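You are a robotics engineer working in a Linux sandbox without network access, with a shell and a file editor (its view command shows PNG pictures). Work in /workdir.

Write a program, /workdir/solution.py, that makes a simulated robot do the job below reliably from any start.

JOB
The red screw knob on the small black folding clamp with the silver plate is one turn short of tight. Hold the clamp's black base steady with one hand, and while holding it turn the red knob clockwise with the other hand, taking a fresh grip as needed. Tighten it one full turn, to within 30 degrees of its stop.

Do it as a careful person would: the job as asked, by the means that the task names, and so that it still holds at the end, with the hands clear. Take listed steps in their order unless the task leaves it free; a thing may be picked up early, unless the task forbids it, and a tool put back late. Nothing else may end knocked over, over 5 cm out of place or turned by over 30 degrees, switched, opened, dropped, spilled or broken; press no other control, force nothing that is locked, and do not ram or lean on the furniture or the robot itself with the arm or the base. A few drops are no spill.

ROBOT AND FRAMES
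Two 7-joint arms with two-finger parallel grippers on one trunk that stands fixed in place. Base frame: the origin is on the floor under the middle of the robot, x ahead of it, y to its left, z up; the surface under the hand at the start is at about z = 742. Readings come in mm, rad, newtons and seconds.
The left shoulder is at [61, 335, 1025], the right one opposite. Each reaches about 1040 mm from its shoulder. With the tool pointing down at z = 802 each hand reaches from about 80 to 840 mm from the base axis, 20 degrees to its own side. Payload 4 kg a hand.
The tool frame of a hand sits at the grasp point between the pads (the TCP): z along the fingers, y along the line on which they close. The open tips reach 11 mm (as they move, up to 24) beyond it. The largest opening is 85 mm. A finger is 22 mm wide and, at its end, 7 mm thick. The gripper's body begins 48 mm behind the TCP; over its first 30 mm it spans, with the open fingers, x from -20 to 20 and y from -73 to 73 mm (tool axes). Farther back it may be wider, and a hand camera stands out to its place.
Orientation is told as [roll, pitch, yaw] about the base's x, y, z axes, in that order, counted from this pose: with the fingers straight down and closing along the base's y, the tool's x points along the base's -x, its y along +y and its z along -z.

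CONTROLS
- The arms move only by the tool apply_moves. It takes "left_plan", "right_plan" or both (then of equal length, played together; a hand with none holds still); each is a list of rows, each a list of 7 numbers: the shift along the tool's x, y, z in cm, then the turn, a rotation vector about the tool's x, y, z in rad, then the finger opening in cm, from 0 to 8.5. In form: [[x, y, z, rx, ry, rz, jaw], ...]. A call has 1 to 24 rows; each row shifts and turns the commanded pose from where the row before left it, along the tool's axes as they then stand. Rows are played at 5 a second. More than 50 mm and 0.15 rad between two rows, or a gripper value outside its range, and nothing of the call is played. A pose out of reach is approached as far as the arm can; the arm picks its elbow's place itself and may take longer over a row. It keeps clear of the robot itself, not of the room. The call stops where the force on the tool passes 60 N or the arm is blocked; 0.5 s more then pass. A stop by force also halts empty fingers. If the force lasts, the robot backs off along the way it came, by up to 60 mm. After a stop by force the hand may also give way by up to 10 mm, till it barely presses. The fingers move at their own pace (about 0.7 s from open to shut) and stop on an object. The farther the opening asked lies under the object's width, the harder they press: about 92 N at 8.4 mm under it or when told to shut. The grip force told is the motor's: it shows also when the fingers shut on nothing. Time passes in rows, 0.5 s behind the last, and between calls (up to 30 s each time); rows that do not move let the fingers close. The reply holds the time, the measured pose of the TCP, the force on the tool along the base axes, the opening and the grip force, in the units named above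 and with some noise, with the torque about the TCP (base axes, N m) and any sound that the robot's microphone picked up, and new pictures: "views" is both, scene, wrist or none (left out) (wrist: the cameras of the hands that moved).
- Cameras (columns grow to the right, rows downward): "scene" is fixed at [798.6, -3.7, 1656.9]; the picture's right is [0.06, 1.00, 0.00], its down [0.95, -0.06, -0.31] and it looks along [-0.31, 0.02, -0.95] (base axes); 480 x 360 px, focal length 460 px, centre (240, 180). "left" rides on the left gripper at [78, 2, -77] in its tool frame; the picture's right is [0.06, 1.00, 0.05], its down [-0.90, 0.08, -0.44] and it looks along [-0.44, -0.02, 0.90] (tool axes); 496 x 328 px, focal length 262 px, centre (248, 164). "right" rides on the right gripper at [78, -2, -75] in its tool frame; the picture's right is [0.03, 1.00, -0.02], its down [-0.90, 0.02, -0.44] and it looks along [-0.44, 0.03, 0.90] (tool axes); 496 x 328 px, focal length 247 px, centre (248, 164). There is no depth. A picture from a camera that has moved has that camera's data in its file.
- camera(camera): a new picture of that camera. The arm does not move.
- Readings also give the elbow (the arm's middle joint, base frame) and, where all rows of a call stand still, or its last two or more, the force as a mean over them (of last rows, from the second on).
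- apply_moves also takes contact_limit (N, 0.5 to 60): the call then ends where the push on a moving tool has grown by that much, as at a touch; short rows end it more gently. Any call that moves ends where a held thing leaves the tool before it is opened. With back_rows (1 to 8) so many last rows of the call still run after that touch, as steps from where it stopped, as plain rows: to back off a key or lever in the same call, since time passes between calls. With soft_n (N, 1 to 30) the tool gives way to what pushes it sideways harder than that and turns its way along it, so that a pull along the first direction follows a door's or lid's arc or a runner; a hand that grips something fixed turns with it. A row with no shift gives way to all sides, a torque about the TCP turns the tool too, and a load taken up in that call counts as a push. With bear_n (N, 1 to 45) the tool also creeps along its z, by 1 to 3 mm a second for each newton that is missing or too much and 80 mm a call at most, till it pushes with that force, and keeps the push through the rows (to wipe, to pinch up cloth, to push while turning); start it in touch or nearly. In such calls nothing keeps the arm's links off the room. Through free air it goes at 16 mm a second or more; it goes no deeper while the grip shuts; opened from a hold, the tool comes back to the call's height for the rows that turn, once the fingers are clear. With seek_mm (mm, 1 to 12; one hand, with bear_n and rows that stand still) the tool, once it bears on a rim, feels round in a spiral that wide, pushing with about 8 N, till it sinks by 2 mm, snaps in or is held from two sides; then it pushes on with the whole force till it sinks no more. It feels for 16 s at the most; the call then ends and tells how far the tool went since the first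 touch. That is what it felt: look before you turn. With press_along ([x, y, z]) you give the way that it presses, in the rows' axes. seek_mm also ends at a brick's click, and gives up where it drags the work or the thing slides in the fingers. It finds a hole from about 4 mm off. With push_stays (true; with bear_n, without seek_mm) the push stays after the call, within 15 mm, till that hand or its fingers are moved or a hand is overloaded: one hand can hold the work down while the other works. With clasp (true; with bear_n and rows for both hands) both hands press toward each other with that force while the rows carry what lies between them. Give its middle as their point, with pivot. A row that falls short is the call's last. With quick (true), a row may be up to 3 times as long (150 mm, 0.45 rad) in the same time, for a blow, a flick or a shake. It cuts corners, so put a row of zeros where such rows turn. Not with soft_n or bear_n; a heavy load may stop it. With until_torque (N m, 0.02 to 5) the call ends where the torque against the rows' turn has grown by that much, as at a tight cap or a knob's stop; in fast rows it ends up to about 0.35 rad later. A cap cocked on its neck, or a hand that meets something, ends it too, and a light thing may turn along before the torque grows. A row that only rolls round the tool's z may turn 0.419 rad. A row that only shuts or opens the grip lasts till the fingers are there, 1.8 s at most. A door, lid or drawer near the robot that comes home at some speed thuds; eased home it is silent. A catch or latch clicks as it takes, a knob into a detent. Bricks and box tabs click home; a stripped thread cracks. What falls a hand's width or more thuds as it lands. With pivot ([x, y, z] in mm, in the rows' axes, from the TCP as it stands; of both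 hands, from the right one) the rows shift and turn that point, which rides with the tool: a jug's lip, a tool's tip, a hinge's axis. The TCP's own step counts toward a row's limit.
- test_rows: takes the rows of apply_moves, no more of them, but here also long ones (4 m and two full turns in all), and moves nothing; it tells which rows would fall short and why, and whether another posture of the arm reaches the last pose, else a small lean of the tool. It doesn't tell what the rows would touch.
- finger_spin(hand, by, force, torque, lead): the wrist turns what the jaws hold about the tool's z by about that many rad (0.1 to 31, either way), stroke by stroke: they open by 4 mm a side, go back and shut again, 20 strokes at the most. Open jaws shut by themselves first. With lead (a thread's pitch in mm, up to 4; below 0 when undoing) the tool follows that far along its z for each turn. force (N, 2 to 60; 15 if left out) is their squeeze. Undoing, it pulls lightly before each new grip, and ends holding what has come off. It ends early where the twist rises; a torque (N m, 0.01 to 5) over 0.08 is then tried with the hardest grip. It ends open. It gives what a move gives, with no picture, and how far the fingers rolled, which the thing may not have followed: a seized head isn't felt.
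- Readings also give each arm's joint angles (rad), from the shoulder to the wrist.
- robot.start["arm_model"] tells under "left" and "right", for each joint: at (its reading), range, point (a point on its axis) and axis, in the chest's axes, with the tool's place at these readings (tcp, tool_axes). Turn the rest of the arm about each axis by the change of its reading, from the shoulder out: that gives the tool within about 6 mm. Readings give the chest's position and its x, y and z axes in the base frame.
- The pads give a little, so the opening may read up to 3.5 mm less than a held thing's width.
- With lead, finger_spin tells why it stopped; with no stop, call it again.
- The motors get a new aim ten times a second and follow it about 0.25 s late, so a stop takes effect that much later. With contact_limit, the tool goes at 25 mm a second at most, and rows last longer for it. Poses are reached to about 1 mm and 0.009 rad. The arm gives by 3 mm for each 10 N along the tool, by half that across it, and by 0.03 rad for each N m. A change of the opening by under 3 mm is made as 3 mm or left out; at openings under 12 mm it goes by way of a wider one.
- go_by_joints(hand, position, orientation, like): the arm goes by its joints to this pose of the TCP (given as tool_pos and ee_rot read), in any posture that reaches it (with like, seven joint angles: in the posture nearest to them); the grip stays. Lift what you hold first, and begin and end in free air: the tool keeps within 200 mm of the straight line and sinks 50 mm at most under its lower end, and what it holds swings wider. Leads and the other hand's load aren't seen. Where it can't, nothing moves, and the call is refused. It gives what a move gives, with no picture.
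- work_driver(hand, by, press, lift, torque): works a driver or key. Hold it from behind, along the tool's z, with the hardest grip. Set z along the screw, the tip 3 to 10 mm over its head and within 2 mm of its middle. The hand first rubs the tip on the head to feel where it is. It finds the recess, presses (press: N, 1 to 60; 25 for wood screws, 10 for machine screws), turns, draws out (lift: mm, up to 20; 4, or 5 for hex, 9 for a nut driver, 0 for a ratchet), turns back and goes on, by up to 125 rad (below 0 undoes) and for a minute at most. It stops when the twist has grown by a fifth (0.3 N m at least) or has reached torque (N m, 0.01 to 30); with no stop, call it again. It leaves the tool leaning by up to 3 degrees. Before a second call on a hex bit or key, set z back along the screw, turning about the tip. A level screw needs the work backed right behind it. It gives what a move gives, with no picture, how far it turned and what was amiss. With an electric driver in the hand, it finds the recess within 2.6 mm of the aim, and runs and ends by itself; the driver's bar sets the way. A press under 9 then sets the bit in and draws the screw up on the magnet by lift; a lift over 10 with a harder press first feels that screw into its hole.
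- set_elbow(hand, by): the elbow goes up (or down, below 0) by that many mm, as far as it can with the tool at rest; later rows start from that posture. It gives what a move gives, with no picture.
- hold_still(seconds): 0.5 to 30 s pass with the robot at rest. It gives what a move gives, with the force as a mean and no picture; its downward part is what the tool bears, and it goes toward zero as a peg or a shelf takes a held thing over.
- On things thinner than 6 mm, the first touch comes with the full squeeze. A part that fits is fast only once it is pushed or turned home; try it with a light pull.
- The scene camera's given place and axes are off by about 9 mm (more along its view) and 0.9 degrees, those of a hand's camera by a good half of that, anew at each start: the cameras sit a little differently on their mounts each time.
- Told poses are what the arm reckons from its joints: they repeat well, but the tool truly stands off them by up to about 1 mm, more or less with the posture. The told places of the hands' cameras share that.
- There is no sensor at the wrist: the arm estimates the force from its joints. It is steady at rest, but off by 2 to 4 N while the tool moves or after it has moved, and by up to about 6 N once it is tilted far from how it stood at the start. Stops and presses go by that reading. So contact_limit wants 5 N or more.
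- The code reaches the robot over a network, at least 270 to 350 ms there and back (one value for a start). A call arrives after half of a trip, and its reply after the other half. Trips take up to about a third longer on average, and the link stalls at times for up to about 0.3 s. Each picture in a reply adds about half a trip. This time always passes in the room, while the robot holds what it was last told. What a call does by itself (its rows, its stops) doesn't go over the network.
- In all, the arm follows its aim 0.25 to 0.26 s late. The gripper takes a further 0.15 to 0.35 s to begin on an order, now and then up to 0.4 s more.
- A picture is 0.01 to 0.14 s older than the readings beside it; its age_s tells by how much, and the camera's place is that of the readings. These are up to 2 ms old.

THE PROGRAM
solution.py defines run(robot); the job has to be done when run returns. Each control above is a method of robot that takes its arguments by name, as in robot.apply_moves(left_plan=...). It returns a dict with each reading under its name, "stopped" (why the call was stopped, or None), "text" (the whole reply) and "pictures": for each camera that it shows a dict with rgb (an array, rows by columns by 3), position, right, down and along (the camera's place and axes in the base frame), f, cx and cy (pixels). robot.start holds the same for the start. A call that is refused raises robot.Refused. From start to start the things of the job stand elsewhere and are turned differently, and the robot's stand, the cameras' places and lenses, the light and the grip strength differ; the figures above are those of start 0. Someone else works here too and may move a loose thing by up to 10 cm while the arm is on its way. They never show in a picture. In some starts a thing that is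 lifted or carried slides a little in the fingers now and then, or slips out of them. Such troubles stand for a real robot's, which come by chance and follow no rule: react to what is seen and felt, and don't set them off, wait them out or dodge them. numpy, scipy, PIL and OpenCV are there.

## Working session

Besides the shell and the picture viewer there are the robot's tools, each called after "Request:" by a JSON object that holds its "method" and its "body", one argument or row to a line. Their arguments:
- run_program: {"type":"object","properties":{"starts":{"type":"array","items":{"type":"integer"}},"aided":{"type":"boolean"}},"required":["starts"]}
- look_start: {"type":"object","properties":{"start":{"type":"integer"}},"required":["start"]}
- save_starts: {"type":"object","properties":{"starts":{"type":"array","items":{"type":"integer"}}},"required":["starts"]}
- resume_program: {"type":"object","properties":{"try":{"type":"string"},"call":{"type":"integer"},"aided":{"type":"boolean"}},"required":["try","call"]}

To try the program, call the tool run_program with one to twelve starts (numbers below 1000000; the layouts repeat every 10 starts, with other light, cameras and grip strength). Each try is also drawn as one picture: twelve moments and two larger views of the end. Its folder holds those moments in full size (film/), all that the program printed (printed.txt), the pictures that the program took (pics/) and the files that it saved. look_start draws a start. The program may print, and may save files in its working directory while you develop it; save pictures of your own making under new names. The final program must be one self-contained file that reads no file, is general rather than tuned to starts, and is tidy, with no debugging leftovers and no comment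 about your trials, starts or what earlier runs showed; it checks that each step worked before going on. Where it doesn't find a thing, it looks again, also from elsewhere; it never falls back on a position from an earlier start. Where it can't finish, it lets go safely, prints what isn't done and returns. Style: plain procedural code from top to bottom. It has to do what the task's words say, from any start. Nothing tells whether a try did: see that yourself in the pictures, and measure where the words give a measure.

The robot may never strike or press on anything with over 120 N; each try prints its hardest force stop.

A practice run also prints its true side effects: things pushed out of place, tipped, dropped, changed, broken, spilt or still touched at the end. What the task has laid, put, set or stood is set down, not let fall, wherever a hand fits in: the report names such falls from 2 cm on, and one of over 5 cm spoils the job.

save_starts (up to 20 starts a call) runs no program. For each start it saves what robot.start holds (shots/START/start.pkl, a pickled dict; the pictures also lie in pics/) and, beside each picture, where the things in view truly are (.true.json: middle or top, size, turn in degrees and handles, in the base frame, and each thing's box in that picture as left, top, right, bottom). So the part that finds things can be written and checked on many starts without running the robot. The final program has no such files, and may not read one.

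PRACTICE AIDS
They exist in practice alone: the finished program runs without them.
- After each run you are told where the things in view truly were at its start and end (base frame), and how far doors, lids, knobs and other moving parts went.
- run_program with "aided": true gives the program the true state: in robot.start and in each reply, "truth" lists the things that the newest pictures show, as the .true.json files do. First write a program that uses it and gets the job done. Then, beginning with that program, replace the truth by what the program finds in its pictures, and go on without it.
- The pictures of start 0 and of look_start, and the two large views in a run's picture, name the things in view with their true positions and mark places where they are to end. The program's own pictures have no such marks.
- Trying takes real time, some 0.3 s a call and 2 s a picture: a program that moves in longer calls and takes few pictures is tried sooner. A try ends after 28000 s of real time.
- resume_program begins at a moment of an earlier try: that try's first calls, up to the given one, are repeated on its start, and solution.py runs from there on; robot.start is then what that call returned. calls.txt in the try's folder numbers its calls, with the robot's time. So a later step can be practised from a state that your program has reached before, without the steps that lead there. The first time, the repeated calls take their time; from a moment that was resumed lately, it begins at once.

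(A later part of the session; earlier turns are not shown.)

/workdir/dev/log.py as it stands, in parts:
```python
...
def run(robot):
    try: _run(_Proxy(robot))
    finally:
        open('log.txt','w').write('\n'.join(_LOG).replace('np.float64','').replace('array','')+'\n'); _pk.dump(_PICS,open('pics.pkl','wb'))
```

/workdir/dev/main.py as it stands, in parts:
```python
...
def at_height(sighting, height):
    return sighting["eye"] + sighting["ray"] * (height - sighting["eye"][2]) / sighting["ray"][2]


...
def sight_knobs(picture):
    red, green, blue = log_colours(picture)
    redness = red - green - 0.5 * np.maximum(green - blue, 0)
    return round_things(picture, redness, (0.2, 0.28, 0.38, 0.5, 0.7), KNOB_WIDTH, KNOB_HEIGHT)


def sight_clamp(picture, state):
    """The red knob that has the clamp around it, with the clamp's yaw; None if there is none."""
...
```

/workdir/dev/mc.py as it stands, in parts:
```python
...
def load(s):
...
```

```bash
cd /workdir && cut -c1-190 runs/010_start46/log.txt | head -130
```

```text
   4.3 l [ 470.2  146.3 1059.7   -0.1   45.   124.9] F [2.4, -1.1, -0.6] Mz 0.13 w 85.2 0.0 720.0 [[704.0, -99.0, 740.0]] 113.0  
   9.5 r [ 469.4 -214.4 1059.7   -0.2   44.8 -125.2] F [-1.8, -1.4, -1.7] Mz 0.04 w 85.2 0.0 720.0 [[704.0, -99.0, 740.0]] 113.0  
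survey ({'knob': ([ 708.92, -103.33,  731.36]), 'yaw': (1.9841671847272266), 'scale': (0.9337268239868771)}, [([ 559.65, -146.08,  855.67])])
plan_hands right [ -20. -265.] 42 [45. 90.]
   19.0 l [703.   73.9 938.    0.6  44.9  94.6] F [0.4, -1.2, -0.1] Mz 0.4 w 0.0 72.4 720.0 [[704.0, -99.0, 740.0]] 113.0  
   19.0 r [ 687.8 -164.7  949.8   -0.1  -12.8  110.4] F [0.1, -0.4, -0.7] Mz -0.1 w 48.4 0.1 720.0 [[704.0, -99.0, 740.0]] 113.0  
   21.1 l [731.6  65.  924.6   0.3  45.   90.5] F [1.1, 0.0, 0.2] Mz 0.14 w 0.0 73.3 720.0 [[704.0, -99.0, 740.0]] 113.0  
   21.1 r [ 715.4 -158.7  936.2   -0.3  -20.2   95. ] F [0.8, -1.1, -1.0] Mz -0.01 w 48.4 0.1 720.0 [[704.0, -99.0, 740.0]] 113.0  
look_again {'knob': ([696.69, -91.7 , 731.36]), 'yaw': (1.980948701013564)}
   23.5 l [719.2  24.1 852.    0.4  45.   90.6] F [2.3, -0.9, -0.5] Mz 0.13 w 0.0 72.1 720.0 [[704.0, -99.0, 740.0]] 113.0  
   23.5 r [ 700.6 -121.2  863.6   -0.3  -20.3   95. ] F [0.8, -1.0, -1.3] Mz 0.06 w 48.4 0.1 720.0 [[704.0, -99.0, 740.0]] 113.0  
look_again {'knob': ([696.59, -89.66, 731.36]), 'yaw': (1.980948701013564)}
   26.5 l [719.5 -27.  778.8   0.3  45.   90.6] F [0.4, -0.5, 1.0] Mz 0.28 w 0.0 73.0 720.0 [[704.0, -99.0, 740.0]] 113.0  
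   26.5 r [698.3 -93.6 791.3  -0.3 -20.2  95.1] F [0.8, -1.0, -1.1] Mz 0.1 w 48.4 0.0 720.0 [[704.0, -99.0, 740.0]] 113.0  
look_again {'knob': ([696.04, -85.66, 731.36]), 'yaw': (1.980948701013564)}
   28.0 r [698.7 -89.5 791.5  -0.3 -20.2  95.1] F [1.0, -1.5, -1.2] Mz 0.0 w 48.4 0.1 720.0 [[704.0, -99.0, 740.0]] 113.0  
see_knob [696.15 -86.8  731.36]
   30.6 r [695.7 -89.3 791.5   0.  -20.2  64.8] F [-0.8, 0.5, -1.3] Mz -0.01 w 48.4 0.1 720.0 [[704.0, -99.0, 740.0]] 113.0  
see_knob [704.48 -83.72 731.36]
   33.1 r [698.7 -90.1 791.6  -0.4 -19.9  95.4] F [0.7, -0.9, -0.6] Mz -0.01 w 48.4 0.1 720.0 [[704.0, -99.0, 740.0]] 113.0  
see_knob [696.02 -86.36 731.36]
centre_on_knob [-9.54 14.23  0.  ] {'knob': ([ 705.63, -100.81,  731.36]), 'yaw': (1.980948701013564), 'scale': (0.9337268239868771)}
   35.1 l [728.9 -38.7 758.9   0.4  44.9  90.5] F [1.9, -1.4, 0.1] Mz 0.24 w 0.0 72.5 720.0 [[704.0, -99.0, 740.0]] 113.0  
   38.5 l [729.4 -38.4 742.6   0.2  45.3  90.4] F [1.4, -1.0, -0.9] Mz 0.28 w 0.0 72.0 720.0 [[704.0, -100.0, 740.0]] 113.0 stopped in row 13 (left hand): the force on the tool changed 
   41.2 l [732.  -39.6 742.2  -0.4  45.8  89.6] F [-3.7, 1.6, 18.2] Mz 0.16 w 0.0 85.6 720.0 [[707.0, -101.0, 740.0]] 113.0  
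hold_base None {'knob': ([ 705.63, -100.81,  741.36]), 'yaw': (1.980948701013564), 'scale': (0.9337268239868771)}
see_knob [700.23 -97.54 741.36]
   43.3 r [ 712.1 -116.4  782.1   -0.4  -19.9   95.2] F [-0.4, -0.3, -0.8] Mz 0.07 w 48.4 0.0 720.0 [[707.0, -101.0, 740.0]] 113.0  
   45.2 r [ 712.4 -116.1  757.6   -0.4  -19.9   95.2] F [0.2, -1.0, 0.0] Mz 0.14 w 48.4 0.1 720.0 [[707.0, -101.0, 740.0]] 113.0  
see_knob [699.37 -95.6  741.36]
   48.0 r [ 711.4 -115.6  758.1   -0.4  -19.9   95.3] F [-2.4, -1.2, 1.5] Mz 0.04 w 27.3 27.4 724.0 [[710.0, -101.0, 740.0]] 113.0  
   52.4 r [ 707.2 -115.   757.9   -0.3  -20.2   65.4] F [-7.3, -1.9, 1.8] Mz 0.15 w 27.3 27.7 755.6 [[713.0, -102.0, 740.0]] 115.0  
turn_stroke 29.6 False holdF [4.1, -1.2, 17.1]
   54.8 r [ 706.9 -114.9  758.3   -0.3  -20.2   65.4] F [-0.2, -1.5, -1.4] Mz 0.06 w 48.4 0.1 755.6 [[713.0, -102.0, 740.0]] 115.0  
   57.0 r [ 712.2 -116.   757.8   -0.3  -19.8   95.2] F [0.4, -0.2, -1.4] Mz -0.07 w 48.4 0.0 755.6 [[713.0, -102.0, 740.0]] 115.0  
see_knob [706.51 -97.27 741.36]
   58.6 r [ 718.2 -115.3  757.    -0.3  -19.8   95.1] F [-0.1, -0.2, -1.3] Mz 0.03 w 48.4 0.1 755.6 [[713.0, -102.0, 740.0]] 115.0  
   60.4 r [ 716.2 -115.8  757.9    0.1  -19.8   95.2] F [-5.4, -2.0, 1.8] Mz -0.01 w 27.3 28.0 756.9 [[715.0, -102.0, 740.0]] 116.0  
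   63.9 r [ 713.2 -115.7  757.9    0.1  -20.    74.9] F [1.6, 0.0, -0.8] Mz 0.01 w 27.3 27.7 778.3 [[717.0, -102.0, 740.0]] 117.0 stopped in row 10 (right hand): the torque grew by the amoun
   65.5 r [ 711.4 -115.1  757.9    0.2  -20.1   65.2] F [-6.6, -1.0, 3.9] Mz 0.16 w 27.3 28.0 788.0 [[717.0, -102.0, 740.0]] 117.0  
turn_stroke 29.8 False holdF [5.3, -0.4, 17.3]
   67.9 r [ 711.5 -114.9  757.9    0.1  -20.1   65.2] F [0.3, -0.2, -2.2] Mz 0.05 w 48.4 0.0 788.0 [[717.0, -102.0, 740.0]] 117.0  
   69.9 r [ 715.8 -116.2  754.7    0.2  -19.8   95.1] F [0.1, -0.5, 0.1] Mz -0.05 w 48.4 0.0 788.0 [[717.0, -102.0, 740.0]] 117.0  
see_knob [709.82 -96.47 741.36]
   72.1 r [ 716.9 -116.4  755.3    0.1  -19.8   95. ] F [1.2, -0.8, -0.1] Mz -0.07 w 27.3 28.6 787.8 [[716.0, -102.0, 740.0]] 117.0  
   75.2 r [ 712.2 -116.2  755.4    0.1  -19.9   75.1] F [1.5, -1.4, -1.2] Mz 0.04 w 26.7 28.1 807.8 [[716.0, -102.0, 740.0]] 117.0 stopped in row 9 (right hand): the torque grew by the amoun
   76.8 r [ 711.6 -115.7  755.2    0.2  -19.9   65. ] F [-6.6, -1.2, -0.4] Mz 0.09 w 26.7 28.2 818.8 [[717.0, -103.0, 740.0]] 118.0  
turn_stroke 30.0 False holdF [4.5, 0.3, 17.6]
   79.2 r [ 711.3 -115.6  755.5    0.1  -19.9   64.9] F [-0.1, -0.2, -1.9] Mz -0.02 w 48.4 0.0 819.0 [[717.0, -103.0, 740.0]] 118.0  
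   81.2 r [ 716.9 -116.7  755.5    0.1  -20.2   94.9] F [0.0, -0.3, -1.1] Mz 0.03 w 48.4 0.1 819.0 [[717.0, -103.0, 740.0]] 118.0  
see_knob [709.94 -97.8  741.36]
   83.6 r [ 717.2 -116.9  756.3   -0.1  -20.2   94.8] F [1.2, -0.8, 0.1] Mz -0.02 w 27.3 27.4 818.6 [[716.0, -103.0, 740.0]] 118.0  
   86.6 r [ 712.4 -116.5  756.2    0.   -20.1   75.3] F [-1.2, -0.4, 0.3] Mz 0.09 w 27.3 27.4 838.1 [[716.0, -103.0, 740.0]] 118.0 stopped in row 10 (right hand): the torque grew by the amou
   88.2 r [ 713.3 -116.4  756.2    0.   -20.1   65.3] F [-3.2, -0.6, 1.0] Mz -0.01 w 27.3 27.6 850.2 [[719.0, -104.0, 740.0]] 120.0  
turn_stroke 29.7 False holdF [4.2, -1.2, 17.6]
   90.0 r [ 713.9 -116.4  755.3    0.   -20.1   65.2] F [0.3, 0.2, -1.1] Mz 0.05 w 48.4 0.0 850.3 [[719.0, -104.0, 740.0]] 120.0  
   92.0 r [ 716.3 -116.9  755.6    0.1  -19.8   95.1] F [-0.7, -0.1, -2.0] Mz 0.05 w 48.4 0.1 850.3 [[719.0, -104.0, 740.0]] 120.0  
see_knob [712.01 -98.26 741.36]
   93.6 r [ 722.  -117.6  754.9    0.1  -19.8   95. ] F [-0.1, -0.6, -1.9] Mz 0.02 w 48.4 0.2 850.3 [[719.0, -104.0, 740.0]] 120.0  
   95.6 r [ 720.4 -117.7  755.5    0.2  -19.9   95.3] F [-4.6, -2.1, 0.1] Mz 0.11 w 27.3 28.4 850.1 [[719.0, -104.0, 740.0]] 120.0  
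   98.8 r [ 718.  -116.9  755.5    0.2  -19.9   65.1] F [-2.6, -0.7, 0.9] Mz 0.09 w 26.7 28.3 883.8 [[724.0, -104.0, 740.0]] 123.0  
turn_stroke 29.9 False holdF [6.7, -2.3, 17.5]
   100.8 r [ 719.6 -117.3  755.7    0.   -20.    65.2] F [0.0, -0.3, -1.1] Mz 0.04 w 48.4 0.3 884.1 [[724.0, -104.0, 740.0]] 123.0  
   102.8 r [ 722.1 -117.9  754.9    0.1  -19.7   95.1] F [0.8, -0.1, -0.5] Mz 0.09 w 48.4 0.1 884.1 [[724.0, -104.0, 740.0]] 123.0  
see_knob [716.56 -98.51 741.36]
   104.3 r [ 726.4 -118.3  754.9    0.1  -19.7   95. ] F [0.3, -0.8, -0.8] Mz 0.01 w 48.4 0.0 884.1 [[724.0, -104.0, 740.0]] 123.0  
   106.3 r [ 725.  -118.1  755.5    0.4  -19.7   95.1] F [-1.7, -1.1, 1.5] Mz 0.02 w 27.3 27.8 884.1 [[724.0, -104.0, 740.0]] 123.0  
   110.3 r [ 719.9 -117.   755.5    0.4  -19.9   65.4] F [-7.1, -2.5, 2.0] Mz 0.19 w 27.3 28.1 915.1 [[725.0, -104.0, 740.0]] 125.0  
turn_stroke 29.6 False holdF [6.5, -2.3, 17.2]
   112.5 r [ 720.4 -116.9  755.6    0.4  -19.9   65.4] F [-0.1, -1.2, -1.6] Mz 0.01 w 48.4 0.5 915.0 [[725.0, -104.0, 740.0]] 125.0  
   114.6 r [ 726.  -117.5  755.     0.1  -19.8   94.9] F [0.0, -0.6, -1.0] Mz 0.07 w 48.4 0.1 915.0 [[725.0, -104.0, 740.0]] 125.0  
see_knob [717.79 -99.35 741.36]
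   116.8 r [ 726.3 -117.6  755.2    0.1  -19.8   94.8] F [0.6, -0.6, -0.7] Mz 0.0 w 26.7 28.1 915.0 [[725.0, -104.0, 740.0]] 125.0  
   120.4 r [ 720.6 -116.7  755.2    0.1  -20.    65.1] F [-5.0, -0.5, -0.1] Mz 0.11 w 26.7 27.9 945.6 [[726.0, -104.0, 740.0]] 126.0  
turn_stroke 29.9 False holdF [6.4, -2.1, 17.4]
   122.6 r [ 720.6 -116.6  755.5    0.1  -20.    64.9] F [0.3, -0.9, -0.8] Mz 0.08 w 48.4 0.0 945.8 [[726.0, -104.0, 740.0]] 126.0  
   124.6 r [ 726.2 -118.1  754.4   -0.2  -19.8   95.2] F [0.7, -1.3, -1.4] Mz 0.02 w 48.4 0.1 945.8 [[726.0, -104.0, 740.0]] 126.0  
see_knob [718.73 -98.81 741.36]
   127.4 r [ 726.4 -118.1  755.7   -0.4  -19.8   95.1] F [1.6, -0.9, 0.7] Mz 0.08 w 26.7 28.0 945.9 [[725.0, -104.0, 740.0]] 126.0  
   130.6 r [ 721.3 -117.   755.4   -0.2  -20.1   65.3] F [-4.6, -1.4, 1.4] Mz 0.17 w 26.7 28.1 976.8 [[727.0, -105.0, 740.0]] 127.0  
turn_stroke 29.7 False holdF [5.8, -1.1, 17.6]
   132.8 r [ 721.  -117.   755.7   -0.3  -20.1   65.2] F [1.6, -0.5, -0.4] Mz 0.08 w 48.4 0.1 976.9 [[727.0, -105.0, 740.0]] 127.0  
   135.0 r [ 726.7 -117.8  755.6   -0.2  -19.7   95.3] F [0.5, -1.0, -1.2] Mz 0.0 w 48.4 0.1 976.9 [[727.0, -105.0, 740.0]] 127.0  
see_knob [719.24 -99.45 741.36]
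   137.8 r [ 726.6 -117.7  755.7   -0.3  -19.7   95.2] F [1.4, -0.8, 1.3] Mz -0.02 w 26.7 28.5 976.5 [[726.0, -105.0, 740.0]] 126.0  
   141.0 r [ 721.4 -116.6  755.6   -0.2  -19.9   65.3] F [-5.8, -0.9, 0.4] Mz 0.04 w 26.7 28.2 1007.2 [[727.0, -105.0, 740.0]] 127.0  
turn_stroke 29.7 False holdF [5.1, -1.8, 17.4]
   143.2 r [ 721.1 -116.6  755.9   -0.2  -20.    65.1] F [0.6, -0.5, -1.1] Mz -0.03 w 48.4 0.7 1007.4 [[727.0, -105.0, 740.0]] 127.0  
   145.3 r [ 726.4 -118.   755.3   -0.2  -20.1   95.1] F [0.8, -1.1, -0.8] Mz 0.06 w 48.4 0.1 1007.4 [[727.0, -105.0, 740.0]] 127.0  
see_knob [ 719.95 -100.    741.36]
   146.9 r [ 729.4 -119.5  754.6   -0.2  -20.1   95.1] F [0.2, -0.6, -0.5] Mz 0.0 w 48.4 0.2 1007.4 [[727.0, -105.0, 740.0]] 127.0  
   148.9 r [ 728.3 -119.6  755.3    0.   -20.1   95.2] F [-1.7, -0.9, 0.2] Mz 0.08 w 26.7 27.0 1007.4 [[727.0, -105.0, 740.0]] 127.0  
   152.1 r [ 723.8 -118.1  755.3    0.   -20.1   65.4] F [-7.0, -1.4, 0.6] Mz 0.06 w 26.7 27.6 1039.3 [[730.0, -105.0, 740.0]] 129.0  
turn_stroke 29.6 False holdF [6.2, -2.3, 17.5]
   154.5 r [ 723.6 -118.1  755.6    0.   -20.1   65.4] F [0.1, -1.1, -1.1] Mz -0.08 w 48.4 0.1 1039.2 [[730.0, -105.0, 740.0]] 129.0  
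   156.6 r [ 729.6 -119.8  756.    -0.3  -19.8   95.3] F [0.2, -0.5, -1.7] Mz 0.07 w 48.4 0.2 1039.2 [[730.0, -105.0, 740.0]] 129.0  
see_knob [722.51 -99.76 741.36]
   159.0 r [ 729.7 -119.6  754.9   -0.4  -19.8   95.1] F [1.7, -1.1, -1.1] Mz -0.04 w 26.7 27.4 1039.5 [[729.0, -105.0, 740.0]] 129.0  
   162.2 r [ 725.3 -118.5  755.    -0.2  -20.    65.1] F [-6.0, -2.1, 0.3] Mz 0.11 w 26.7 27.9 1071.1 [[731.0, -105.0, 740.0]] 131.0  
turn_stroke 29.9 False holdF [5.1, -2.2, 17.2]
   164.6 r [ 725.  -118.5  755.2   -0.2  -20.    65. ] F [0.5, -1.0, -0.7] Mz -0.01 w 48.4 0.2 1071.2 [[731.0, -105.0, 740.0]] 131.0  
   166.6 r [ 730.  -119.9  755.    -0.6  -19.8   95.1] F [0.7, -0.5, -1.4] Mz 0.09 w 48.4 0.1 1071.2 [[731.0, -105.0, 740.0]] 131.0  
see_knob [ 723.96 -100.28  741.36]
   168.1 r [ 734.  -120.1  755.6   -0.6  -19.7   95. ] F [0.4, -0.9, -1.7] Mz -0.06 w 48.4 0.1 1071.2 [[731.0, -105.0, 740.0]] 131.0  
   169.9 r [ 732.6 -119.6  755.8   -0.5  -19.8   95.2] F [-3.7, -1.9, -0.3] Mz 0.07 w 26.7 27.5 1071.2 [[731.0, -105.0, 740.0]] 131.0  
   171.7 r [ 730.5 -119.6  755.8   -0.2  -19.8   85.9] F [0.1, -0.6, -0.5] Mz -0.13 w 27.3 28.6 1078.4 [[731.0, -105.0, 740.0]] 131.0 stopped in row 6 (right hand): the torque grew by the am
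   173.0 r [ 728.5 -119.6  755.5   -0.2  -19.8   83.8] F [-2.6, -1.0, -0.3] Mz 0.01 w 27.3 28.3 1078.9 [[730.0, -105.0, 740.0]] 130.0 stopped in row 3 (right hand): the torque grew by the am
turn_stroke 11.2 True holdF [4.9, -1.7, 17.4]
   174.8 r [ 729.7 -119.9  755.3   -0.2  -19.8   83.8] F [0.8, -0.8, -1.2] Mz 0.04 w 48.4 0.4 1078.9 [[730.0, -105.0, 740.0]] 130.0  
tighten None
   176.2 r [ 729.7 -119.9  755.4   -0.2  -19.8   83.8] F [0.8, -0.8, -1.2] Mz 0.03 w 48.4 0.0 1078.9 [[730.0, -105.0, 740.0]] 130.0  
   178.2 r [ 729.3 -120.2  800.    -0.2  -19.7   83.8] F [-0.1, -1.2, -2.6] Mz -0.04 w 48.4 0.3 1078.9 [[730.0, -105.0, 740.0]] 130.0  
   180.2 l [729.3 -38.5 769.3   0.   45.   90. ] F [1.6, -0.9, -0.9] Mz -0.07 w 0.0 72.1 1078.9 [[725.0, -104.0, 740.0]] 132.0  
   181.6 l [728.7 -38.6 789.7   0.1  45.1  90. ] F [2.1, 0.3, -1.7] Mz 0.02 w 0.0 72.1 1078.9 [[725.0, -104.0, 740.0]] 132.0  
   183.2 l [720.2  22.7 852.    0.   45.1  89.9] F [2.4, -1.1, -0.8] Mz 0.02 w 0.0 72.4 1078.9 [[725.0, -104.0, 740.0]] 132.0  
   183.2 r [ 699.8 -122.3  862.1   -0.1  -19.7   94.9] F [1.4, -0.5, -0.7] Mz 0.06 w 48.4 0.0 1078.9 [[725.0, -104.0, 740.0]] 132.0  
   184.9 l [732.8  65.4 923.6   0.   45.   89.9] F [0.9, -0.8, 0.1] Mz 0.21 w 0.0 72.6 1078.9 [[725.0, -104.0, 740.0]] 132.0  
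   184.9 r [ 715.3 -160.4  934.4   -0.1  -19.7   94.9] F [0.8, -0.3, -0.8] Mz 0.04 w 48.4 0.1 1078.9 [[725.0, -104.0, 740.0]] 132.0  
   190.8 l [ 499.4  137.1 1045.2    0.    45.3  121.1] F [2.3, -0.7, -0.8] Mz 0.11 w 85.2 0.0 1078.9 [[725.0, -104.0, 740.0]] 132.0  
   190.8 r [ 497.5 -209.3 1045.7    0.1   37.5 -140.6] F [-0.4, -0.3, 0.1] Mz -0.02 w 85.2 0.1 1078.9 [[725.0, -104.0, 740.0]] 132.0  
   192.3 l [ 470.7  146.2 1060.1    0.    45.   125. ] F [1.7, -1.3, -0.1] Mz 0.24 w 85.2 0.0 1078.9 [[725.0, -104.0, 740.0]] 132.0  
   192.3 r [ 471.  -215.5 1059.6   -0.4   44.7 -125.4] F [-0.9, -1.9, -1.0] Mz 0.03 w 85.2 0.1 1078.9 [[725.0, -104.0, 740.0]] 132.0  
```

```bash
cd /workdir && grep -n -E -B3 "hold_base" runs/010_start48/log.txt | cut -c1-200; grep -E "survey|plan_hands|centre_on" runs/010_start48/log.txt | cut -c1-220
```

```text
45-   63.3 r [ 742.8 -149.2  842.5    0.7   44.9 -109.8] F [0.5, -0.7, -0.7] Mz 0.19 w 0.0 58.0 720.0 [[746.0, -72.0, 838.0]] -44.0  
46-   65.5 r [ 743.7 -149.2  837.3    0.6   44.9 -109.8] F [0.7, -1.4, 0.2] Mz 0.3 w 0.0 58.2 720.0 [[747.0, -72.0, 837.0]] -44.0 stopped in row 7 (right hand): the force on the tool changed 
47-   68.3 r [ 745.8 -147.9  837.2    1.4   45.8 -109. ] F [-3.0, -1.9, 18.0] Mz 0.24 w 0.0 62.9 720.0 [[749.0, -70.0, 837.0]] -44.0  
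48:hold_base RAISED the holding hand does not bear on the base
--
78-   102.8 r [ 743.5 -149.9  842.8    0.2   44.9 -110. ] F [0.8, 0.8, -0.4] Mz 0.16 w 0.0 41.4 720.0 [[748.0, -72.0, 838.0]] -44.0  
79-   105.0 r [ 744.5 -150.   837.2    0.2   44.8 -110. ] F [1.2, 0.3, 0.1] Mz 0.44 w 0.0 41.4 720.0 [[748.0, -71.0, 837.0]] -44.0 stopped in row 7 (right hand): the force on the tool changed 
80-   107.7 r [ 745.4 -149.5  836.9    1.    45.6 -109.3] F [-2.0, -1.2, 17.5] Mz 0.48 w 0.0 63.2 720.0 [[750.0, -71.0, 837.0]] -44.0  
81:hold_base RAISED the holding hand does not bear on the base
--
111-   145.8 r [ 744.3 -148.6  841.5    0.1   45.2 -110.2] F [0.6, -1.0, -1.0] Mz 0.25 w 0.0 44.3 720.0 [[748.0, -72.0, 838.0]] -44.0  
112-   147.8 r [ 745.3 -148.1  837.1    0.    45.2 -110.2] F [0.4, -1.4, -0.1] Mz 0.29 w 0.0 62.4 720.0 [[749.0, -72.0, 837.0]] -44.0 stopped in row 6 (right hand): the force on the tool changed 
113-   150.6 r [ 747.3 -147.5  837.     0.9   46.  -109.5] F [-3.4, -2.9, 18.0] Mz 0.34 w 0.0 62.7 720.0 [[751.0, -71.0, 837.0]] -44.0  
114:hold_base RAISED the holding hand does not bear on the base
--
144-   185.2 r [ 744.2 -147.7  840.1   -0.2   45.2 -110.3] F [1.2, -1.1, -0.8] Mz 0.41 w 0.0 58.3 720.0 [[749.0, -72.0, 838.0]] -45.0  
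145-   187.2 r [ 744.8 -147.7  837.1    0.1   45.4 -110. ] F [1.0, -1.5, -0.2] Mz 0.31 w 0.0 62.8 720.0 [[750.0, -71.0, 837.0]] -45.0 stopped in row 6 (right hand): the force on the tool changed 
146-   190.0 r [ 746.4 -146.9  837.2    0.4   45.8 -109.6] F [-2.9, -2.5, 18.0] Mz 0.49 w 0.0 62.4 720.0 [[751.0, -71.0, 837.0]] -44.0  
147:hold_base RAISED the holding hand does not bear on the base
--
177-   225.2 r [ 743.8 -148.3  844.1    0.3   44.7 -109.9] F [0.8, 0.0, 0.5] Mz 0.38 w 0.0 58.0 720.0 [[750.0, -71.0, 838.0]] -45.0  
178-   227.6 r [ 744.6 -148.8  837.3    0.3   44.7 -109.9] F [0.7, -0.7, 1.0] Mz 0.36 w 0.0 58.5 720.0 [[751.0, -71.0, 837.0]] -45.0 stopped in row 8 (right hand): the force on the tool changed 
179-   230.4 r [ 746.9 -147.5  837.     1.    45.5 -109.2] F [-3.0, -1.8, 17.8] Mz 0.24 w 0.0 62.5 720.0 [[753.0, -70.0, 837.0]] -45.0  
180:hold_base None {'knob': ([750.05, -71.37, 839.55]), 'yaw': (5.50651379004211), 'scale': (1.0751344506168452)}
survey ({'knob': ([722.83, -22.4 , 817.74]), 'yaw': (-0.8278306679238836), 'scale': (1.0799300356258648)}, [([587.19, 175.12, 959.01])])
plan_hands left [-20. 305.] 42 [  45. -110.]
survey ({'knob': ([758.65, -72.17, 817.11]), 'yaw': (-0.7604851155780629), 'scale': (1.0791355722643992)}, [([587.04, 175.33, 958.29])])
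plan_hands left [ 40. 135.] 42 [  45. -110.]
centre_on_knob [-2.13  0.73  0.  ] {'knob': ([746.33, -71.46, 817.11]), 'yaw': (5.523967082562053), 'scale': (1.0791355722643992)}
survey ({'knob': ([758.42, -70.48, 818.85]), 'yaw': (-0.764150256093473), 'scale': (1.0771198513189952)}, [([586.47, 175.2 , 959.79])])
plan_hands left [ 40. 135.] 42 [  45. -110.]
centre_on_knob [-2.01  1.3   0.  ] {'knob': ([747.54, -71.89, 818.85]), 'yaw': (5.523967082562053), 'scale': (1.0771198513189952)}
survey ({'knob': ([760.28, -73.73, 816.63]), 'yaw': (-0.7721616897363883), 'scale': (1.078697179805266)}, [([587.45, 174.07, 957.76])])
plan_hands left [ 40. 135.] 42 [  45. -110.]
centre_on_knob [-1.88  1.08  0.  ] {'knob': ([748.02, -71.52, 816.63]), 'yaw': (5.523967082562053), 'scale': (1.078697179805266)}
survey ({'knob': ([764.  , -72.37, 816.68]), 'yaw': (-0.7773203124471642), 'scale': (1.0828272193513895)}, [([588.37, 175.74, 958.29])])
plan_hands left [ 40. 135.] 42 [  45. -110.]
centre_on_knob [-2.7   1.29  0.  ] {'knob': ([749.2 , -72.04, 816.68]), 'yaw': (5.515240436302081), 'scale': (1.0828272193513895)}
survey ({'knob': ([758.28, -68.64, 821.31]), 'yaw': (-0.7731283687024689), 'scale': (1.0751344506168452)}, [([581.12, 174.23, 962.02])])
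plan_hands left [ 40. 135.] 42 [  45. -110.]
centre_on_knob [-2.07  1.4   0.  ] {'knob': ([750.05, -71.37, 821.31]), 'yaw': (5.50651379004211), 'scale': (1.0751344506168452)}
```

```bash
cd /workdir && cp dev/main.py dev/main_v1.py && cat > dev/extract.py <<'EOF'
exec(open('dev/main_v1.py').read())
import pickle,glob,sys
out={}
for d in sorted(glob.glob('runs/009_*')+glob.glob('runs/010_*')):
    P=pickle.load(open(d+'/pics.pkl','rb'));rows=[]
    for p in P:
        T={o['name']:o for o in p['state'].get('truth',[])}
        if 'folding clamp screw' not in T: k=None
        else: k=np.array(T['folding clamp screw']['handles'][0])
        pic=p['pic']
        s=sight_clamp(pic,p['state'])
        ks=[q for q in sight_knobs(pic) if k is not None and np.linalg.norm(at_height(q,k[2])-k)<40]
        rows.append(dict(cam=p['cam'],fn=p['fn'],s=s,ks=ks,k=k,axes=np.array([pic['right'],pic['down'],pic['along']]).T,T=T,t=p['state']['time']))
    out[d]=rows
    print(d,len(rows))
pickle.dump(out,open('dev/sight.pkl','wb'))
EOF
python dev/extract.py 2>&1 | tail -12
cat > dev/show.py <<'EOF'
import pickle,numpy as np,sys
np.set_printoptions(suppress=True,precision=1,linewidth=200)
D=pickle.load(open('dev/sight.pkl','rb'))
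for d,rows in D.items():
    sc=[r['T']['folding clamp']['size'][0]/120 for r in rows if 'folding clamp' in r['T']][0]
    print(d,'scale',round(sc,3))
    for r in rows[:12]:
        s=r['s']
        if r['k'] is None: print('  ',r['cam'],r['fn'],'no truth');continue
        q=r['ks'][0] if r['ks'] else None
        if q is None: print('  ',r['cam'],r['fn'],'none');continue
        dist=np.linalg.norm(r['k']-q['eye'])
        lat=r['axes'].T@(q['eye']+q['ray']*dist-r['k'])
        print('  ',r['cam'][0],r['fn'][:6],int(dist),'lat',lat,'size-range err',round(q['range']*sc-dist,1),'tmpl',s and (round(s['range']*sc-dist,1),round(s['score'],2)))
EOF
python dev/show.py | sed 's/np.float64//g'
```

```text
runs/009_start0 23
runs/009_start7 23
runs/009_start9 23
runs/010_start41 22
runs/010_start42 30
runs/010_start43 23
runs/010_start44 29
runs/010_start45 22
runs/010_start46 22
runs/010_start48 64
runs/009_start0 scale 0.975
   s survey 883 lat [ -4.2 -13.1   2.8] size-range err 199.7 tmpl ((29.5), (0.81))
   l survey 550 lat [-1.9 -2.9 -1.1] size-range err -67.1 tmpl ((13.2), (0.6))
   r survey 543 lat [-3.4 -3.9 -0.3] size-range err 44.7 tmpl ((8.5), (0.69))
   l look_a 337 lat [-4.  -3.9 -0.3] size-range err 11.3 tmpl ((14.6), (0.9))
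   l look_a 253 lat [-4.5 -4.4  0.2] size-range err 19.6 tmpl ((11.5), (0.89))
   l look_a 177 lat [-4.9 -5.2  1.2] size-range err 19.1 tmpl ((8.8), (0.8))
   l see_kn 176 lat [-4.7 -4.9  1.2] size-range err 18.8 tmpl ((8.5), (0.79))
   l see_kn 176 lat [-4.7 -4.5  1.1] size-range err 18.7 tmpl ((8.5), (0.86))
   l see_kn 176 lat [-4.5 -4.9  1.2] size-range err 14.0 tmpl ((8.3), (0.78))
   l see_kn 177 lat [-4.6 -4.9  1.2] size-range err 15.7 tmpl ((8.1), (0.71))
   l see_kn 118 lat [-4.4 -4.5  0.8] size-range err 11.6 tmpl ((8.9), (0.8))
   l see_kn 117 lat [-4.3 -4.7  0.9] size-range err 11.1 tmpl ((8.5), (0.79))
runs/009_start7 scale 1.033
   s survey 888 lat [ 1.5  7.3 -2. ] size-range err 194.6 tmpl ((4.0), (0.83))
   l survey 578 lat [-8.2  5.5  1.1] size-range err -61.0 tmpl ((7.8), (0.55))
   r survey 526 lat [ 4.1 -1.4 -1.1] size-range err -3.9 tmpl ((1.0), (0.65))
   l look_a 332 lat [-7.1  4.7  0.3] size-range err 23.5 tmpl ((9.5), (0.89))
   l look_a 241 lat [-7.2  3.6 -0. ] size-range err 1.1 tmpl ((8.3), (0.91))
   l look_a 153 lat [-7.2  2.9 -0.4] size-range err 11.4 tmpl ((6.5), (0.85))
   l see_kn 153 lat [-7.1  2.7 -0.4] size-range err 8.8 tmpl ((5.5), (0.87))
   l see_kn 153 lat [-6.6  3.1 -0.5] size-range err 10.5 tmpl ((5.6), (0.8))
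   l see_kn 153 lat [-7.   2.6 -0.4] size-range err 11.7 tmpl ((6.8), (0.86))
   l see_kn 153 lat [-6.8  2.2 -0.4] size-range err 8.5 tmpl ((6.9), (0.78))
   l see_kn 121 lat [-6.3  2.1 -0.5] size-range err 9.4 tmpl ((6.8), (0.72))
   l see_kn 122 lat [-6.9  1.7 -0.3] size-range err 9.5 tmpl ((6.8), (0.71))
runs/009_start9 scale 1.05
   s survey 931 lat [ 6.9 -7.7  2.8] size-range err 65.2 tmpl ((-5.4), (0.77))
   l survey 596 lat [-1.6  9.8  2.2] size-range err 81.0 tmpl ((14.4), (0.83))
   r survey 579 lat [-0.9 -5.2 -0.6] size-range err 89.5 tmpl ((-9.9), (0.77))
   r look_a 330 lat [-0.8 -2.2  0.1] size-range err 37.5 tmpl ((-2.1), (0.89))
   r look_a 244 lat [-0.7 -1.9  0.3] size-range err 10.1 tmpl ((-3.3), (0.79))
   r look_a 163 lat [-0.5 -0.1  0.1] size-range err 7.5 tmpl ((-4.6), (0.76))
   r see_kn 164 lat [-0.3 -0.3  0.1] size-range err 8.1 tmpl ((-4.1), (0.75))
   r see_kn 164 lat [-0.1 -0.7  0.2] size-range err 8.9 tmpl ((-3.4), (0.7))
   r see_kn 163 lat [-0.4  0.  -0. ] size-range err 3.6 tmpl ((-4.6), (0.75))
   r see_kn 164 lat [ 0.5 -0.4  0.1] size-range err 3.1 tmpl ((-5.2), (0.67))
   r see_kn 120 lat [-0.3 -0.   0. ] size-range err -0.7 tmpl ((-5.5), (0.42))
   r see_kn 120 lat [-0.1 -0.   0. ] size-range err 0.9 tmpl ((-4.3), (0.42))
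runs/010_start41 scale 1.05
   s survey 906 lat [-3.5 -5.4  1.2] size-range err 106.8 tmpl ((16.4), (0.94))
   l survey 530 lat [ 1.4 -4.5 -0.8] size-range err 33.1 tmpl ((-1.6), (0.81))
   r survey 510 lat [ 1.9  0.8 -0.2] size-range err 110.0 tmpl ((0.9), (0.79))
   l look_a 351 lat [ 2.  -2.3  0.3] size-range err 17.3 tmpl ((-2.0), (0.93))
   l look_a 261 lat [ 1.3 -0.9  0.3] size-range err -8.8 tmpl ((-4.0), (0.91))
   l look_a 175 lat [ 1.   0.9 -0.3] size-range err 4.0 tmpl ((-7.1), (0.86))
   l see_kn 176 lat [ 1.1  0.8 -0.3] size-range err 4.2 tmpl ((-6.9), (0.88))
   l see_kn 175 lat [ 0.3  0.7 -0.3] size-range err 0.6 tmpl ((-6.4), (0.85))
   l see_kn 176 lat [ 1.   0.7 -0.2] size-range err 4.4 tmpl ((-6.7), (0.86))
   l see_kn 176 lat [ 1.   0.7 -0.2] size-range err 4.6 tmpl ((-6.5), (0.83))
   l see_kn 126 lat [ 1.2  1.1 -0.4] size-range err -1.8 tmpl ((-7.9), (0.83))
   l see_kn 126 lat [ 1.3  0.5 -0.1] size-range err -1.9 tmpl ((-6.8), (0.82))
runs/010_start42 scale 1.067
   s survey 899 lat [ 3.8 -3.  -0.1] size-range err 107.7 tmpl ((-0.7), (0.83))
   l survey 522 lat [ 4.  -1.2  0.6] size-range err 47.4 tmpl ((1.8), (0.83))
   r survey 528 lat [-6.6 12.4  4.2] size-range err 4.7 tmpl ((-6.0), (0.81))
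   r look_a 321 lat [-4.9 11.1  1. ] size-range err 7.3 tmpl ((-2.5), (0.91))
   r look_a 240 lat [-4.3 10.8  0.3] size-range err 10.4 tmpl ((-2.0), (0.9))
   right look_again none
   l look_a 171 lat [ 5.  -1.3 -2.4] size-range err 42.0 tmpl ((6.2), (0.64))
   s survey 892 lat [ 4.5 -4.8  0.5] size-range err 107.5 tmpl ((-0.1), (0.89))
   l survey 501 lat [ 3.4 -0.1  0.1] size-range err 109.6 tmpl ((2.2), (0.84))
   r survey 487 lat [-6.8 11.6  1.9] size-range err 77.2 tmpl ((-1.9), (0.87))
   l look_a 329 lat [ 2.5 -1.5  0. ] size-range err 48.0 tmpl ((1.6), (0.96))
   l look_a 242 lat [ 1.4 -1.2  0.1] size-range err 1.6 tmpl ((-0.9), (0.91))
runs/010_start43 scale 1.058
   s survey 902 lat [ 4.2 -4.7  1.4] size-range err 122.8 tmpl ((12.5), (0.93))
   l survey 576 lat [0.2 3.7 1.2] size-range err -1.2 tmpl ((-12.7), (0.78))
   r survey 495 lat [-6.1 -0.1  2.1] size-range err 62.6 tmpl ((-6.0), (0.79))
   r look_a 333 lat [-3.6  0.4  0.2] size-range err 54.8 tmpl ((0.3), (0.87))
   r look_a 248 lat [-3.  -0.4  0.2] size-range err 34.9 tmpl ((2.6), (0.88))
   r look_a 166 lat [-2.2 -0.1  0.2] size-range err 8.0 tmpl ((2.8), (0.8))
   r see_kn 166 lat [-2.1 -0.3  0.2] size-range err 8.2 tmpl ((3.0), (0.79))
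   r see_kn 166 lat [-2.7  0.1  0.2] size-range err 5.3 tmpl ((3.5), (0.71))
   r see_kn 166 lat [-1.9 -0.1  0.2] size-range err 4.8 tmpl ((3.0), (0.78))
   r see_kn 168 lat [-2.6  0.2  0.2] size-range err 7.3 tmpl ((2.1), (0.65))
   r see_kn 122 lat [-3.4  0.4  0.1] size-range err 6.5 tmpl ((0.2), (0.59))
   r see_kn 122 lat [-2.6  0.5  0.1] size-range err 6.4 tmpl ((1.3), (0.58))
runs/010_start44 scale 0.967
   s survey 924 lat [-13.7  10.3  -3.8] size-range err 52.9 tmpl ((14.2), (0.9))
   l survey 513 lat [ 3.9 -3.   0. ] size-range err 142.5 tmpl ((11.4), (0.64))
   r survey 510 lat [-2.1 -1.7 -0. ] size-range err 42.7 tmpl ((-1.6), (0.79))
   l look_a 325 lat [ 1.9 -2.6  0.1] size-range err 7.2 tmpl ((10.3), (0.89))
   l look_a 244 lat [ 1.9 -3.   0.4] size-range err 25.4 tmpl ((6.3), (0.92))
   l look_a 174 lat [  0.5 -12.    2.5] size-range err 542.6 tmpl None
   r look_a 165 lat [-3.3 -1.7 -0.6] size-range err 21.3 tmpl ((3.0), (0.57))
   s survey 930 lat [-13.7  11.7  -3.4] size-range err 124.0 tmpl ((20.2), (0.88))
   l survey 497 lat [ 3.2 -3.3 -0.4] size-range err 8.5 tmpl ((18.3), (0.62))
   r survey 482 lat [-1.5 -1.4 -0.1] size-range err 51.7 tmpl ((-0.8), (0.81))
   l look_a 338 lat [ 1.9 -2.4  0.2] size-range err 72.7 tmpl ((11.6), (0.84))
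   l look_a 250 lat [ 1.5 -2.6  0.4] size-range err 21.3 tmpl ((7.1), (0.9))
runs/010_start45 scale 1.083
   s survey 879 lat [ 9.3 -0.  -0.8] size-range err 119.8 tmpl ((21.4), (0.84))
   l survey 466 lat [-4.1 -1.2 -1.1] size-range err 7.9 tmpl ((-1.6), (0.69))
   r survey 480 lat [ 0.7 -2.4 -0.9] size-range err 79.7 tmpl ((1.3), (0.76))
   l look_a 351 lat [-2.6  0.6 -0.1] size-range err -3.7 tmpl ((3.0), (0.85))
   l look_a 259 lat [-2.8  1.1 -0.2] size-range err -7.7 tmpl ((-0.3), (0.92))
   l look_a 171 lat [-2.6  2.6 -1. ] size-range err -0.8 tmpl ((-4.2), (0.86))
   l see_kn 171 lat [-2.8  2.4 -0.9] size-range err -3.2 tmpl ((-4.9), (0.86))
   l see_kn 172 lat [-3.3  1.8 -0.7] size-range err -3.4 tmpl ((-5.1), (0.83))
   l see_kn 171 lat [-2.8  2.2 -0.8] size-range err -3.6 tmpl ((-5.3), (0.86))
   l see_kn 172 lat [-2.8  2.3 -0.9] size-range err -1.1 tmpl ((-6.2), (0.79))
   l see_kn 127 lat [-2.8  2.3 -1. ] size-range err -4.3 tmpl ((-6.8), (0.78))
   l see_kn 126 lat [-2.4  2.6 -1.1] size-range err -2.6 tmpl ((-6.3), (0.76))
runs/010_start46 scale 0.933
   s survey 905 lat [-16.6   3.7  -1. ] size-range err 65.5 tmpl ((14.7), (0.94))
   l survey 547 lat [1.5 4.8 1.8] size-range err 82.6 tmpl ((10.6), (0.84))
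   r survey 502 lat [ 5.7  0.1 -1.4] size-range err 43.6 tmpl ((-0.1), (0.59))
   r look_a 290 lat [6.1 1.4 0.3] size-range err 40.1 tmpl ((-0.5), (0.77))
   r look_a 208 lat [6.5 2.4 0.8] size-range err 15.2 tmpl ((-0.7), (0.76))
   r look_a 135 lat [6.5 3.2 0.4] size-range err -0.8 tmpl ((-2.2), (0.66))
   r see_kn 132 lat [6.4 2.9 0.4] size-range err 7.9 tmpl ((-2.1), (0.67))
   r see_kn 136 lat [6.6 3.2 0.7] size-range err 3.2 tmpl ((-7.9), (0.44))
   r see_kn 133 lat [6.6 3.2 0.4] size-range err 8.2 tmpl ((-1.8), (0.67))
   r see_kn 132 lat [6.6 3.6 0.7] size-range err 6.9 tmpl ((0.9), (0.67))
   r see_kn 131 lat [ 6.9  3.5 -1.2] size-range err 2.2 tmpl ((-7.3), (0.49))
   r see_kn 130 lat [ 6.   3.2 -0.8] size-range err -4.3 tmpl ((-9.3), (0.41))
runs/010_start48 scale 1.05
   s survey 872 lat [-10.2  25.2  -9.8] size-range err 51.1 tmpl ((2.7), (0.94))
   l survey 545 lat [0.7 6.4 1.7] size-range err 19.3 tmpl ((8.0), (0.78))
   r survey 535 lat [-0.4  0.9  0.2] size-range err 110.9 tmpl ((-2.9), (0.8))
   l look_a 287 lat [-0.1  1.   0.2] size-range err 12.7 tmpl ((6.7), (0.91))
   l look_a 202 lat [-0.4  0.6  0.1] size-range err 9.6 tmpl ((7.4), (0.88))
   l look_a 173 lat [-0.3 -1.1  0.3] size-range err -1.7 tmpl ((3.4), (0.76))
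   s survey 881 lat [-10.8  26.  -11.2] size-range err 40.0 tmpl ((3.5), (0.95))
   l survey 570 lat [0.4 5.8 1.9] size-range err 53.1 tmpl ((8.9), (0.78))
   r survey 529 lat [0.2 0.8 0. ] size-range err 58.2 tmpl ((0.4), (0.83))
   l look_a 317 lat [-0.3  4.1  0.1] size-range err 57.2 tmpl ((11.2), (0.93))
   l look_a 230 lat [ 0.   3.2 -0.2] size-range err 23.3 tmpl ((10.0), (0.94))
   l look_a 147 lat [-0.   2.2 -0.6] size-range err 14.4 tmpl ((6.4), (0.62))
```

```bash
cd /workdir && cat > dev/fit.py <<'EOF'
import pickle,numpy as np,sys
from scipy.spatial.transform import Rotation
np.set_printoptions(suppress=True,precision=1,linewidth=200)
MOUNT_ERROR={"scene":(9.0,0.016),"left":(5.0,0.009),"right":(5.0,0.009)}
def fit(sightings):
    rows, values = [np.eye(22)[4:]], [np.zeros(18)]
    for each in sightings:
        line = each["ray"] * each["range"]
        mounts = [np.c_[each["axes"] * shift, np.cross(each["axes"].T, line).T * tilt] * (camera == each["camera"])
                  for camera, (shift, tilt) in MOUNT_ERROR.items()]
        depth = np.outer(each["ray"], each["ray"])
        weight = (np.eye(3) - depth * 0.8) / (0.5 + 0.002 * each["range"])
        rows.append(weight @ np.c_[(np.eye(3), -line, *mounts)])
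        values.append(weight @ each["eye"])
    solution, misfit = np.linalg.lstsq(np.vstack(rows), np.concatenate(values), rcond=None)[:2]
    res=(np.vstack(rows)@solution-np.concatenate(values))
    return solution[:3],solution[3],misfit[0],abs(res).max()
if __name__=='__main__':
  D=pickle.load(open('dev/sight.pkl','rb'))
  for d,rows in D.items():
    sc=[r['T']['folding clamp']['size'][0]/120 for r in rows if 'folding clamp' in r['T']][0]
    S=[]
    for i,r in enumerate(rows):
        if r['fn']=='survey' and r['cam']=='scene': S=[];print();print(d[5:],end=' ')
        if r['fn'] in('survey','look_again') and r['s']:
            S.append(dict(r['s'],axes=r['axes'],camera=r['cam']))
            if len(S)>=3:
                k,s,m,mx=fit(S);print('|',k-r['k'],f'{s/sc:.3f} {m:.0f} {mx:.1f}',end=' ')
EOF
python dev/fit.py
```

```text
009_start0 | [-5.7  1.5 12.4] 0.957 1 0.3 | [ 1.9 -1.6 -1.3] 0.978 4 0.7 | [ 2.7 -1.3 -3.3] 0.981 4 0.8 | [ 3.  -0.9 -4. ] 0.982 4 0.8 
009_start7 | [ 8.3  1.5 -9.5] 1.010 1 0.5 | [ 5.8  2.4 -7.3] 1.003 2 0.6 | [ 6.   2.3 -7.8] 1.004 2 0.6 | [ 5.3  2.7 -4.9] 0.998 2 0.6 
009_start9 | [-0.1  4.  -3.3] 1.003 5 1.2 | [-0.   1.4 -1.7] 1.001 6 1.1 | [ 0.   1.5 -1.4] 1.000 6 1.1 | [-0.3  1.8  0.2] 0.997 7 1.1 
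010_start41 | [-3.4 -2.2  8.3] 0.981 1 0.4 | [-2.5 -1.9  7. ] 0.983 1 0.4 | [-2.3 -1.1  7.1] 0.982 1 0.4 | [-2.4 -0.8  8.3] 0.980 1 0.4 
010_start42 | [-5.9 -3.7 -5. ] 1.006 2 0.6 | [-2.  -3.8 -5.2] 1.010 4 0.9 | [-2.1 -3.4 -3.6] 1.008 4 1.1 | [28.5 29.  37.5] 0.896 331 8.0 
010_start42 | [-5.9 -2.6 -5. ] 1.005 2 0.6 | [-3.5 -2.  -4.3] 1.005 3 0.7 | [-3.4 -2.  -2.1] 1.001 4 0.9 | [-4.2 -2.3  1. ] 0.995 4 0.9 
010_start43 | [-8.   5.6  6.8] 0.990 2 0.6 | [-0.4  2.  -3.2] 1.010 4 1.0 | [-0.3  1.9 -4. ] 1.011 4 1.0 | [-0.5  2.  -2.8] 1.008 5 0.9 
010_start44 | [-2.2 -2.9  6.1] 0.979 2 0.7 | [ 0.1 -2.2  1.6] 0.984 3 0.6 | [ 0.1 -2.2  1. ] 0.985 3 0.6 | [25.7 15.  26.5] 0.915 155 5.4 
010_start44 | [-0.9 -3.4  6.4] 0.971 3 0.7 | [ 0.9 -1.5  2.6] 0.976 3 0.8 | [ 0.9 -1.5  2.5] 0.976 3 0.8 | [ 1.2 -1.5  0.8] 0.980 4 0.8 
010_start45 | [-0.3  2.2  6.4] 0.982 1 0.6 | [-0.7  1.7  6.2] 0.979 2 0.6 | [-0.4  1.8  5.6] 0.980 2 0.7 | [-0.6  2.1  6.5] 0.978 2 0.6 
010_start46 | [ 2.  -3.6 -4. ] 0.995 2 0.6 | [-1.8 -1.   3.9] 0.982 3 0.7 | [-1.9 -1.   3.9] 0.982 4 0.7 | [-1.8 -1.1  4. ] 0.981 4 0.8 
010_start48 | [  5.3   0.7 -12.6] 1.016 3 1.0 | [ 1.6 -1.3 -7.4] 1.007 4 1.3 | [ 1.5 -1.3 -7.3] 1.007 4 1.3 | [-52.4  68.7  36.3] 0.862 463 13.7 
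010_start48 | [  6.6  -0.4 -13. ] 1.014 3 1.0 | [ 1.3  0.6 -6.1] 0.999 5 1.3 | [ 1.1  0.4 -6.7] 0.999 5 1.3 | [ 0.8  0.9 -4.4] 0.995 5 1.3 
010_start48 | [  4.2   0.3 -10.1] 1.011 4 1.1 | [ 0.9 -0.2 -6.5] 1.002 6 1.3 | [ 0.4  0.  -5.9] 1.000 6 1.3 | [-0.   0.3 -3.9] 0.996 6 1.3 
010_start48 | [ 4.5 -0.9 -9. ] 1.006 4 1.2 | [ 1.2  0.4 -5.5] 0.997 5 1.3 | [ 1.   0.4 -5.5] 0.996 6 1.3 | [ 0.6  0.6 -3.3] 0.992 6 1.3 
010_start48 | [  6.5  -0.4 -11.3] 1.014 3 1.0 | [ 0.5  1.1 -4.2] 0.999 5 1.3 | [ 0.3  0.7 -5.5] 1.000 5 1.3 | [-0.1  0.8 -4.1] 0.998 5 1.3 
010_start48 | [ 3.1 -0.1 -8.6] 1.011 6 1.2 | [ 1.  -1.7 -6.4] 1.004 7 1.3 | [ 0.6 -1.4 -6.4] 1.003 7 1.3 | [ 0.1 -1.1 -4.3] 0.999 8 1.4 
```

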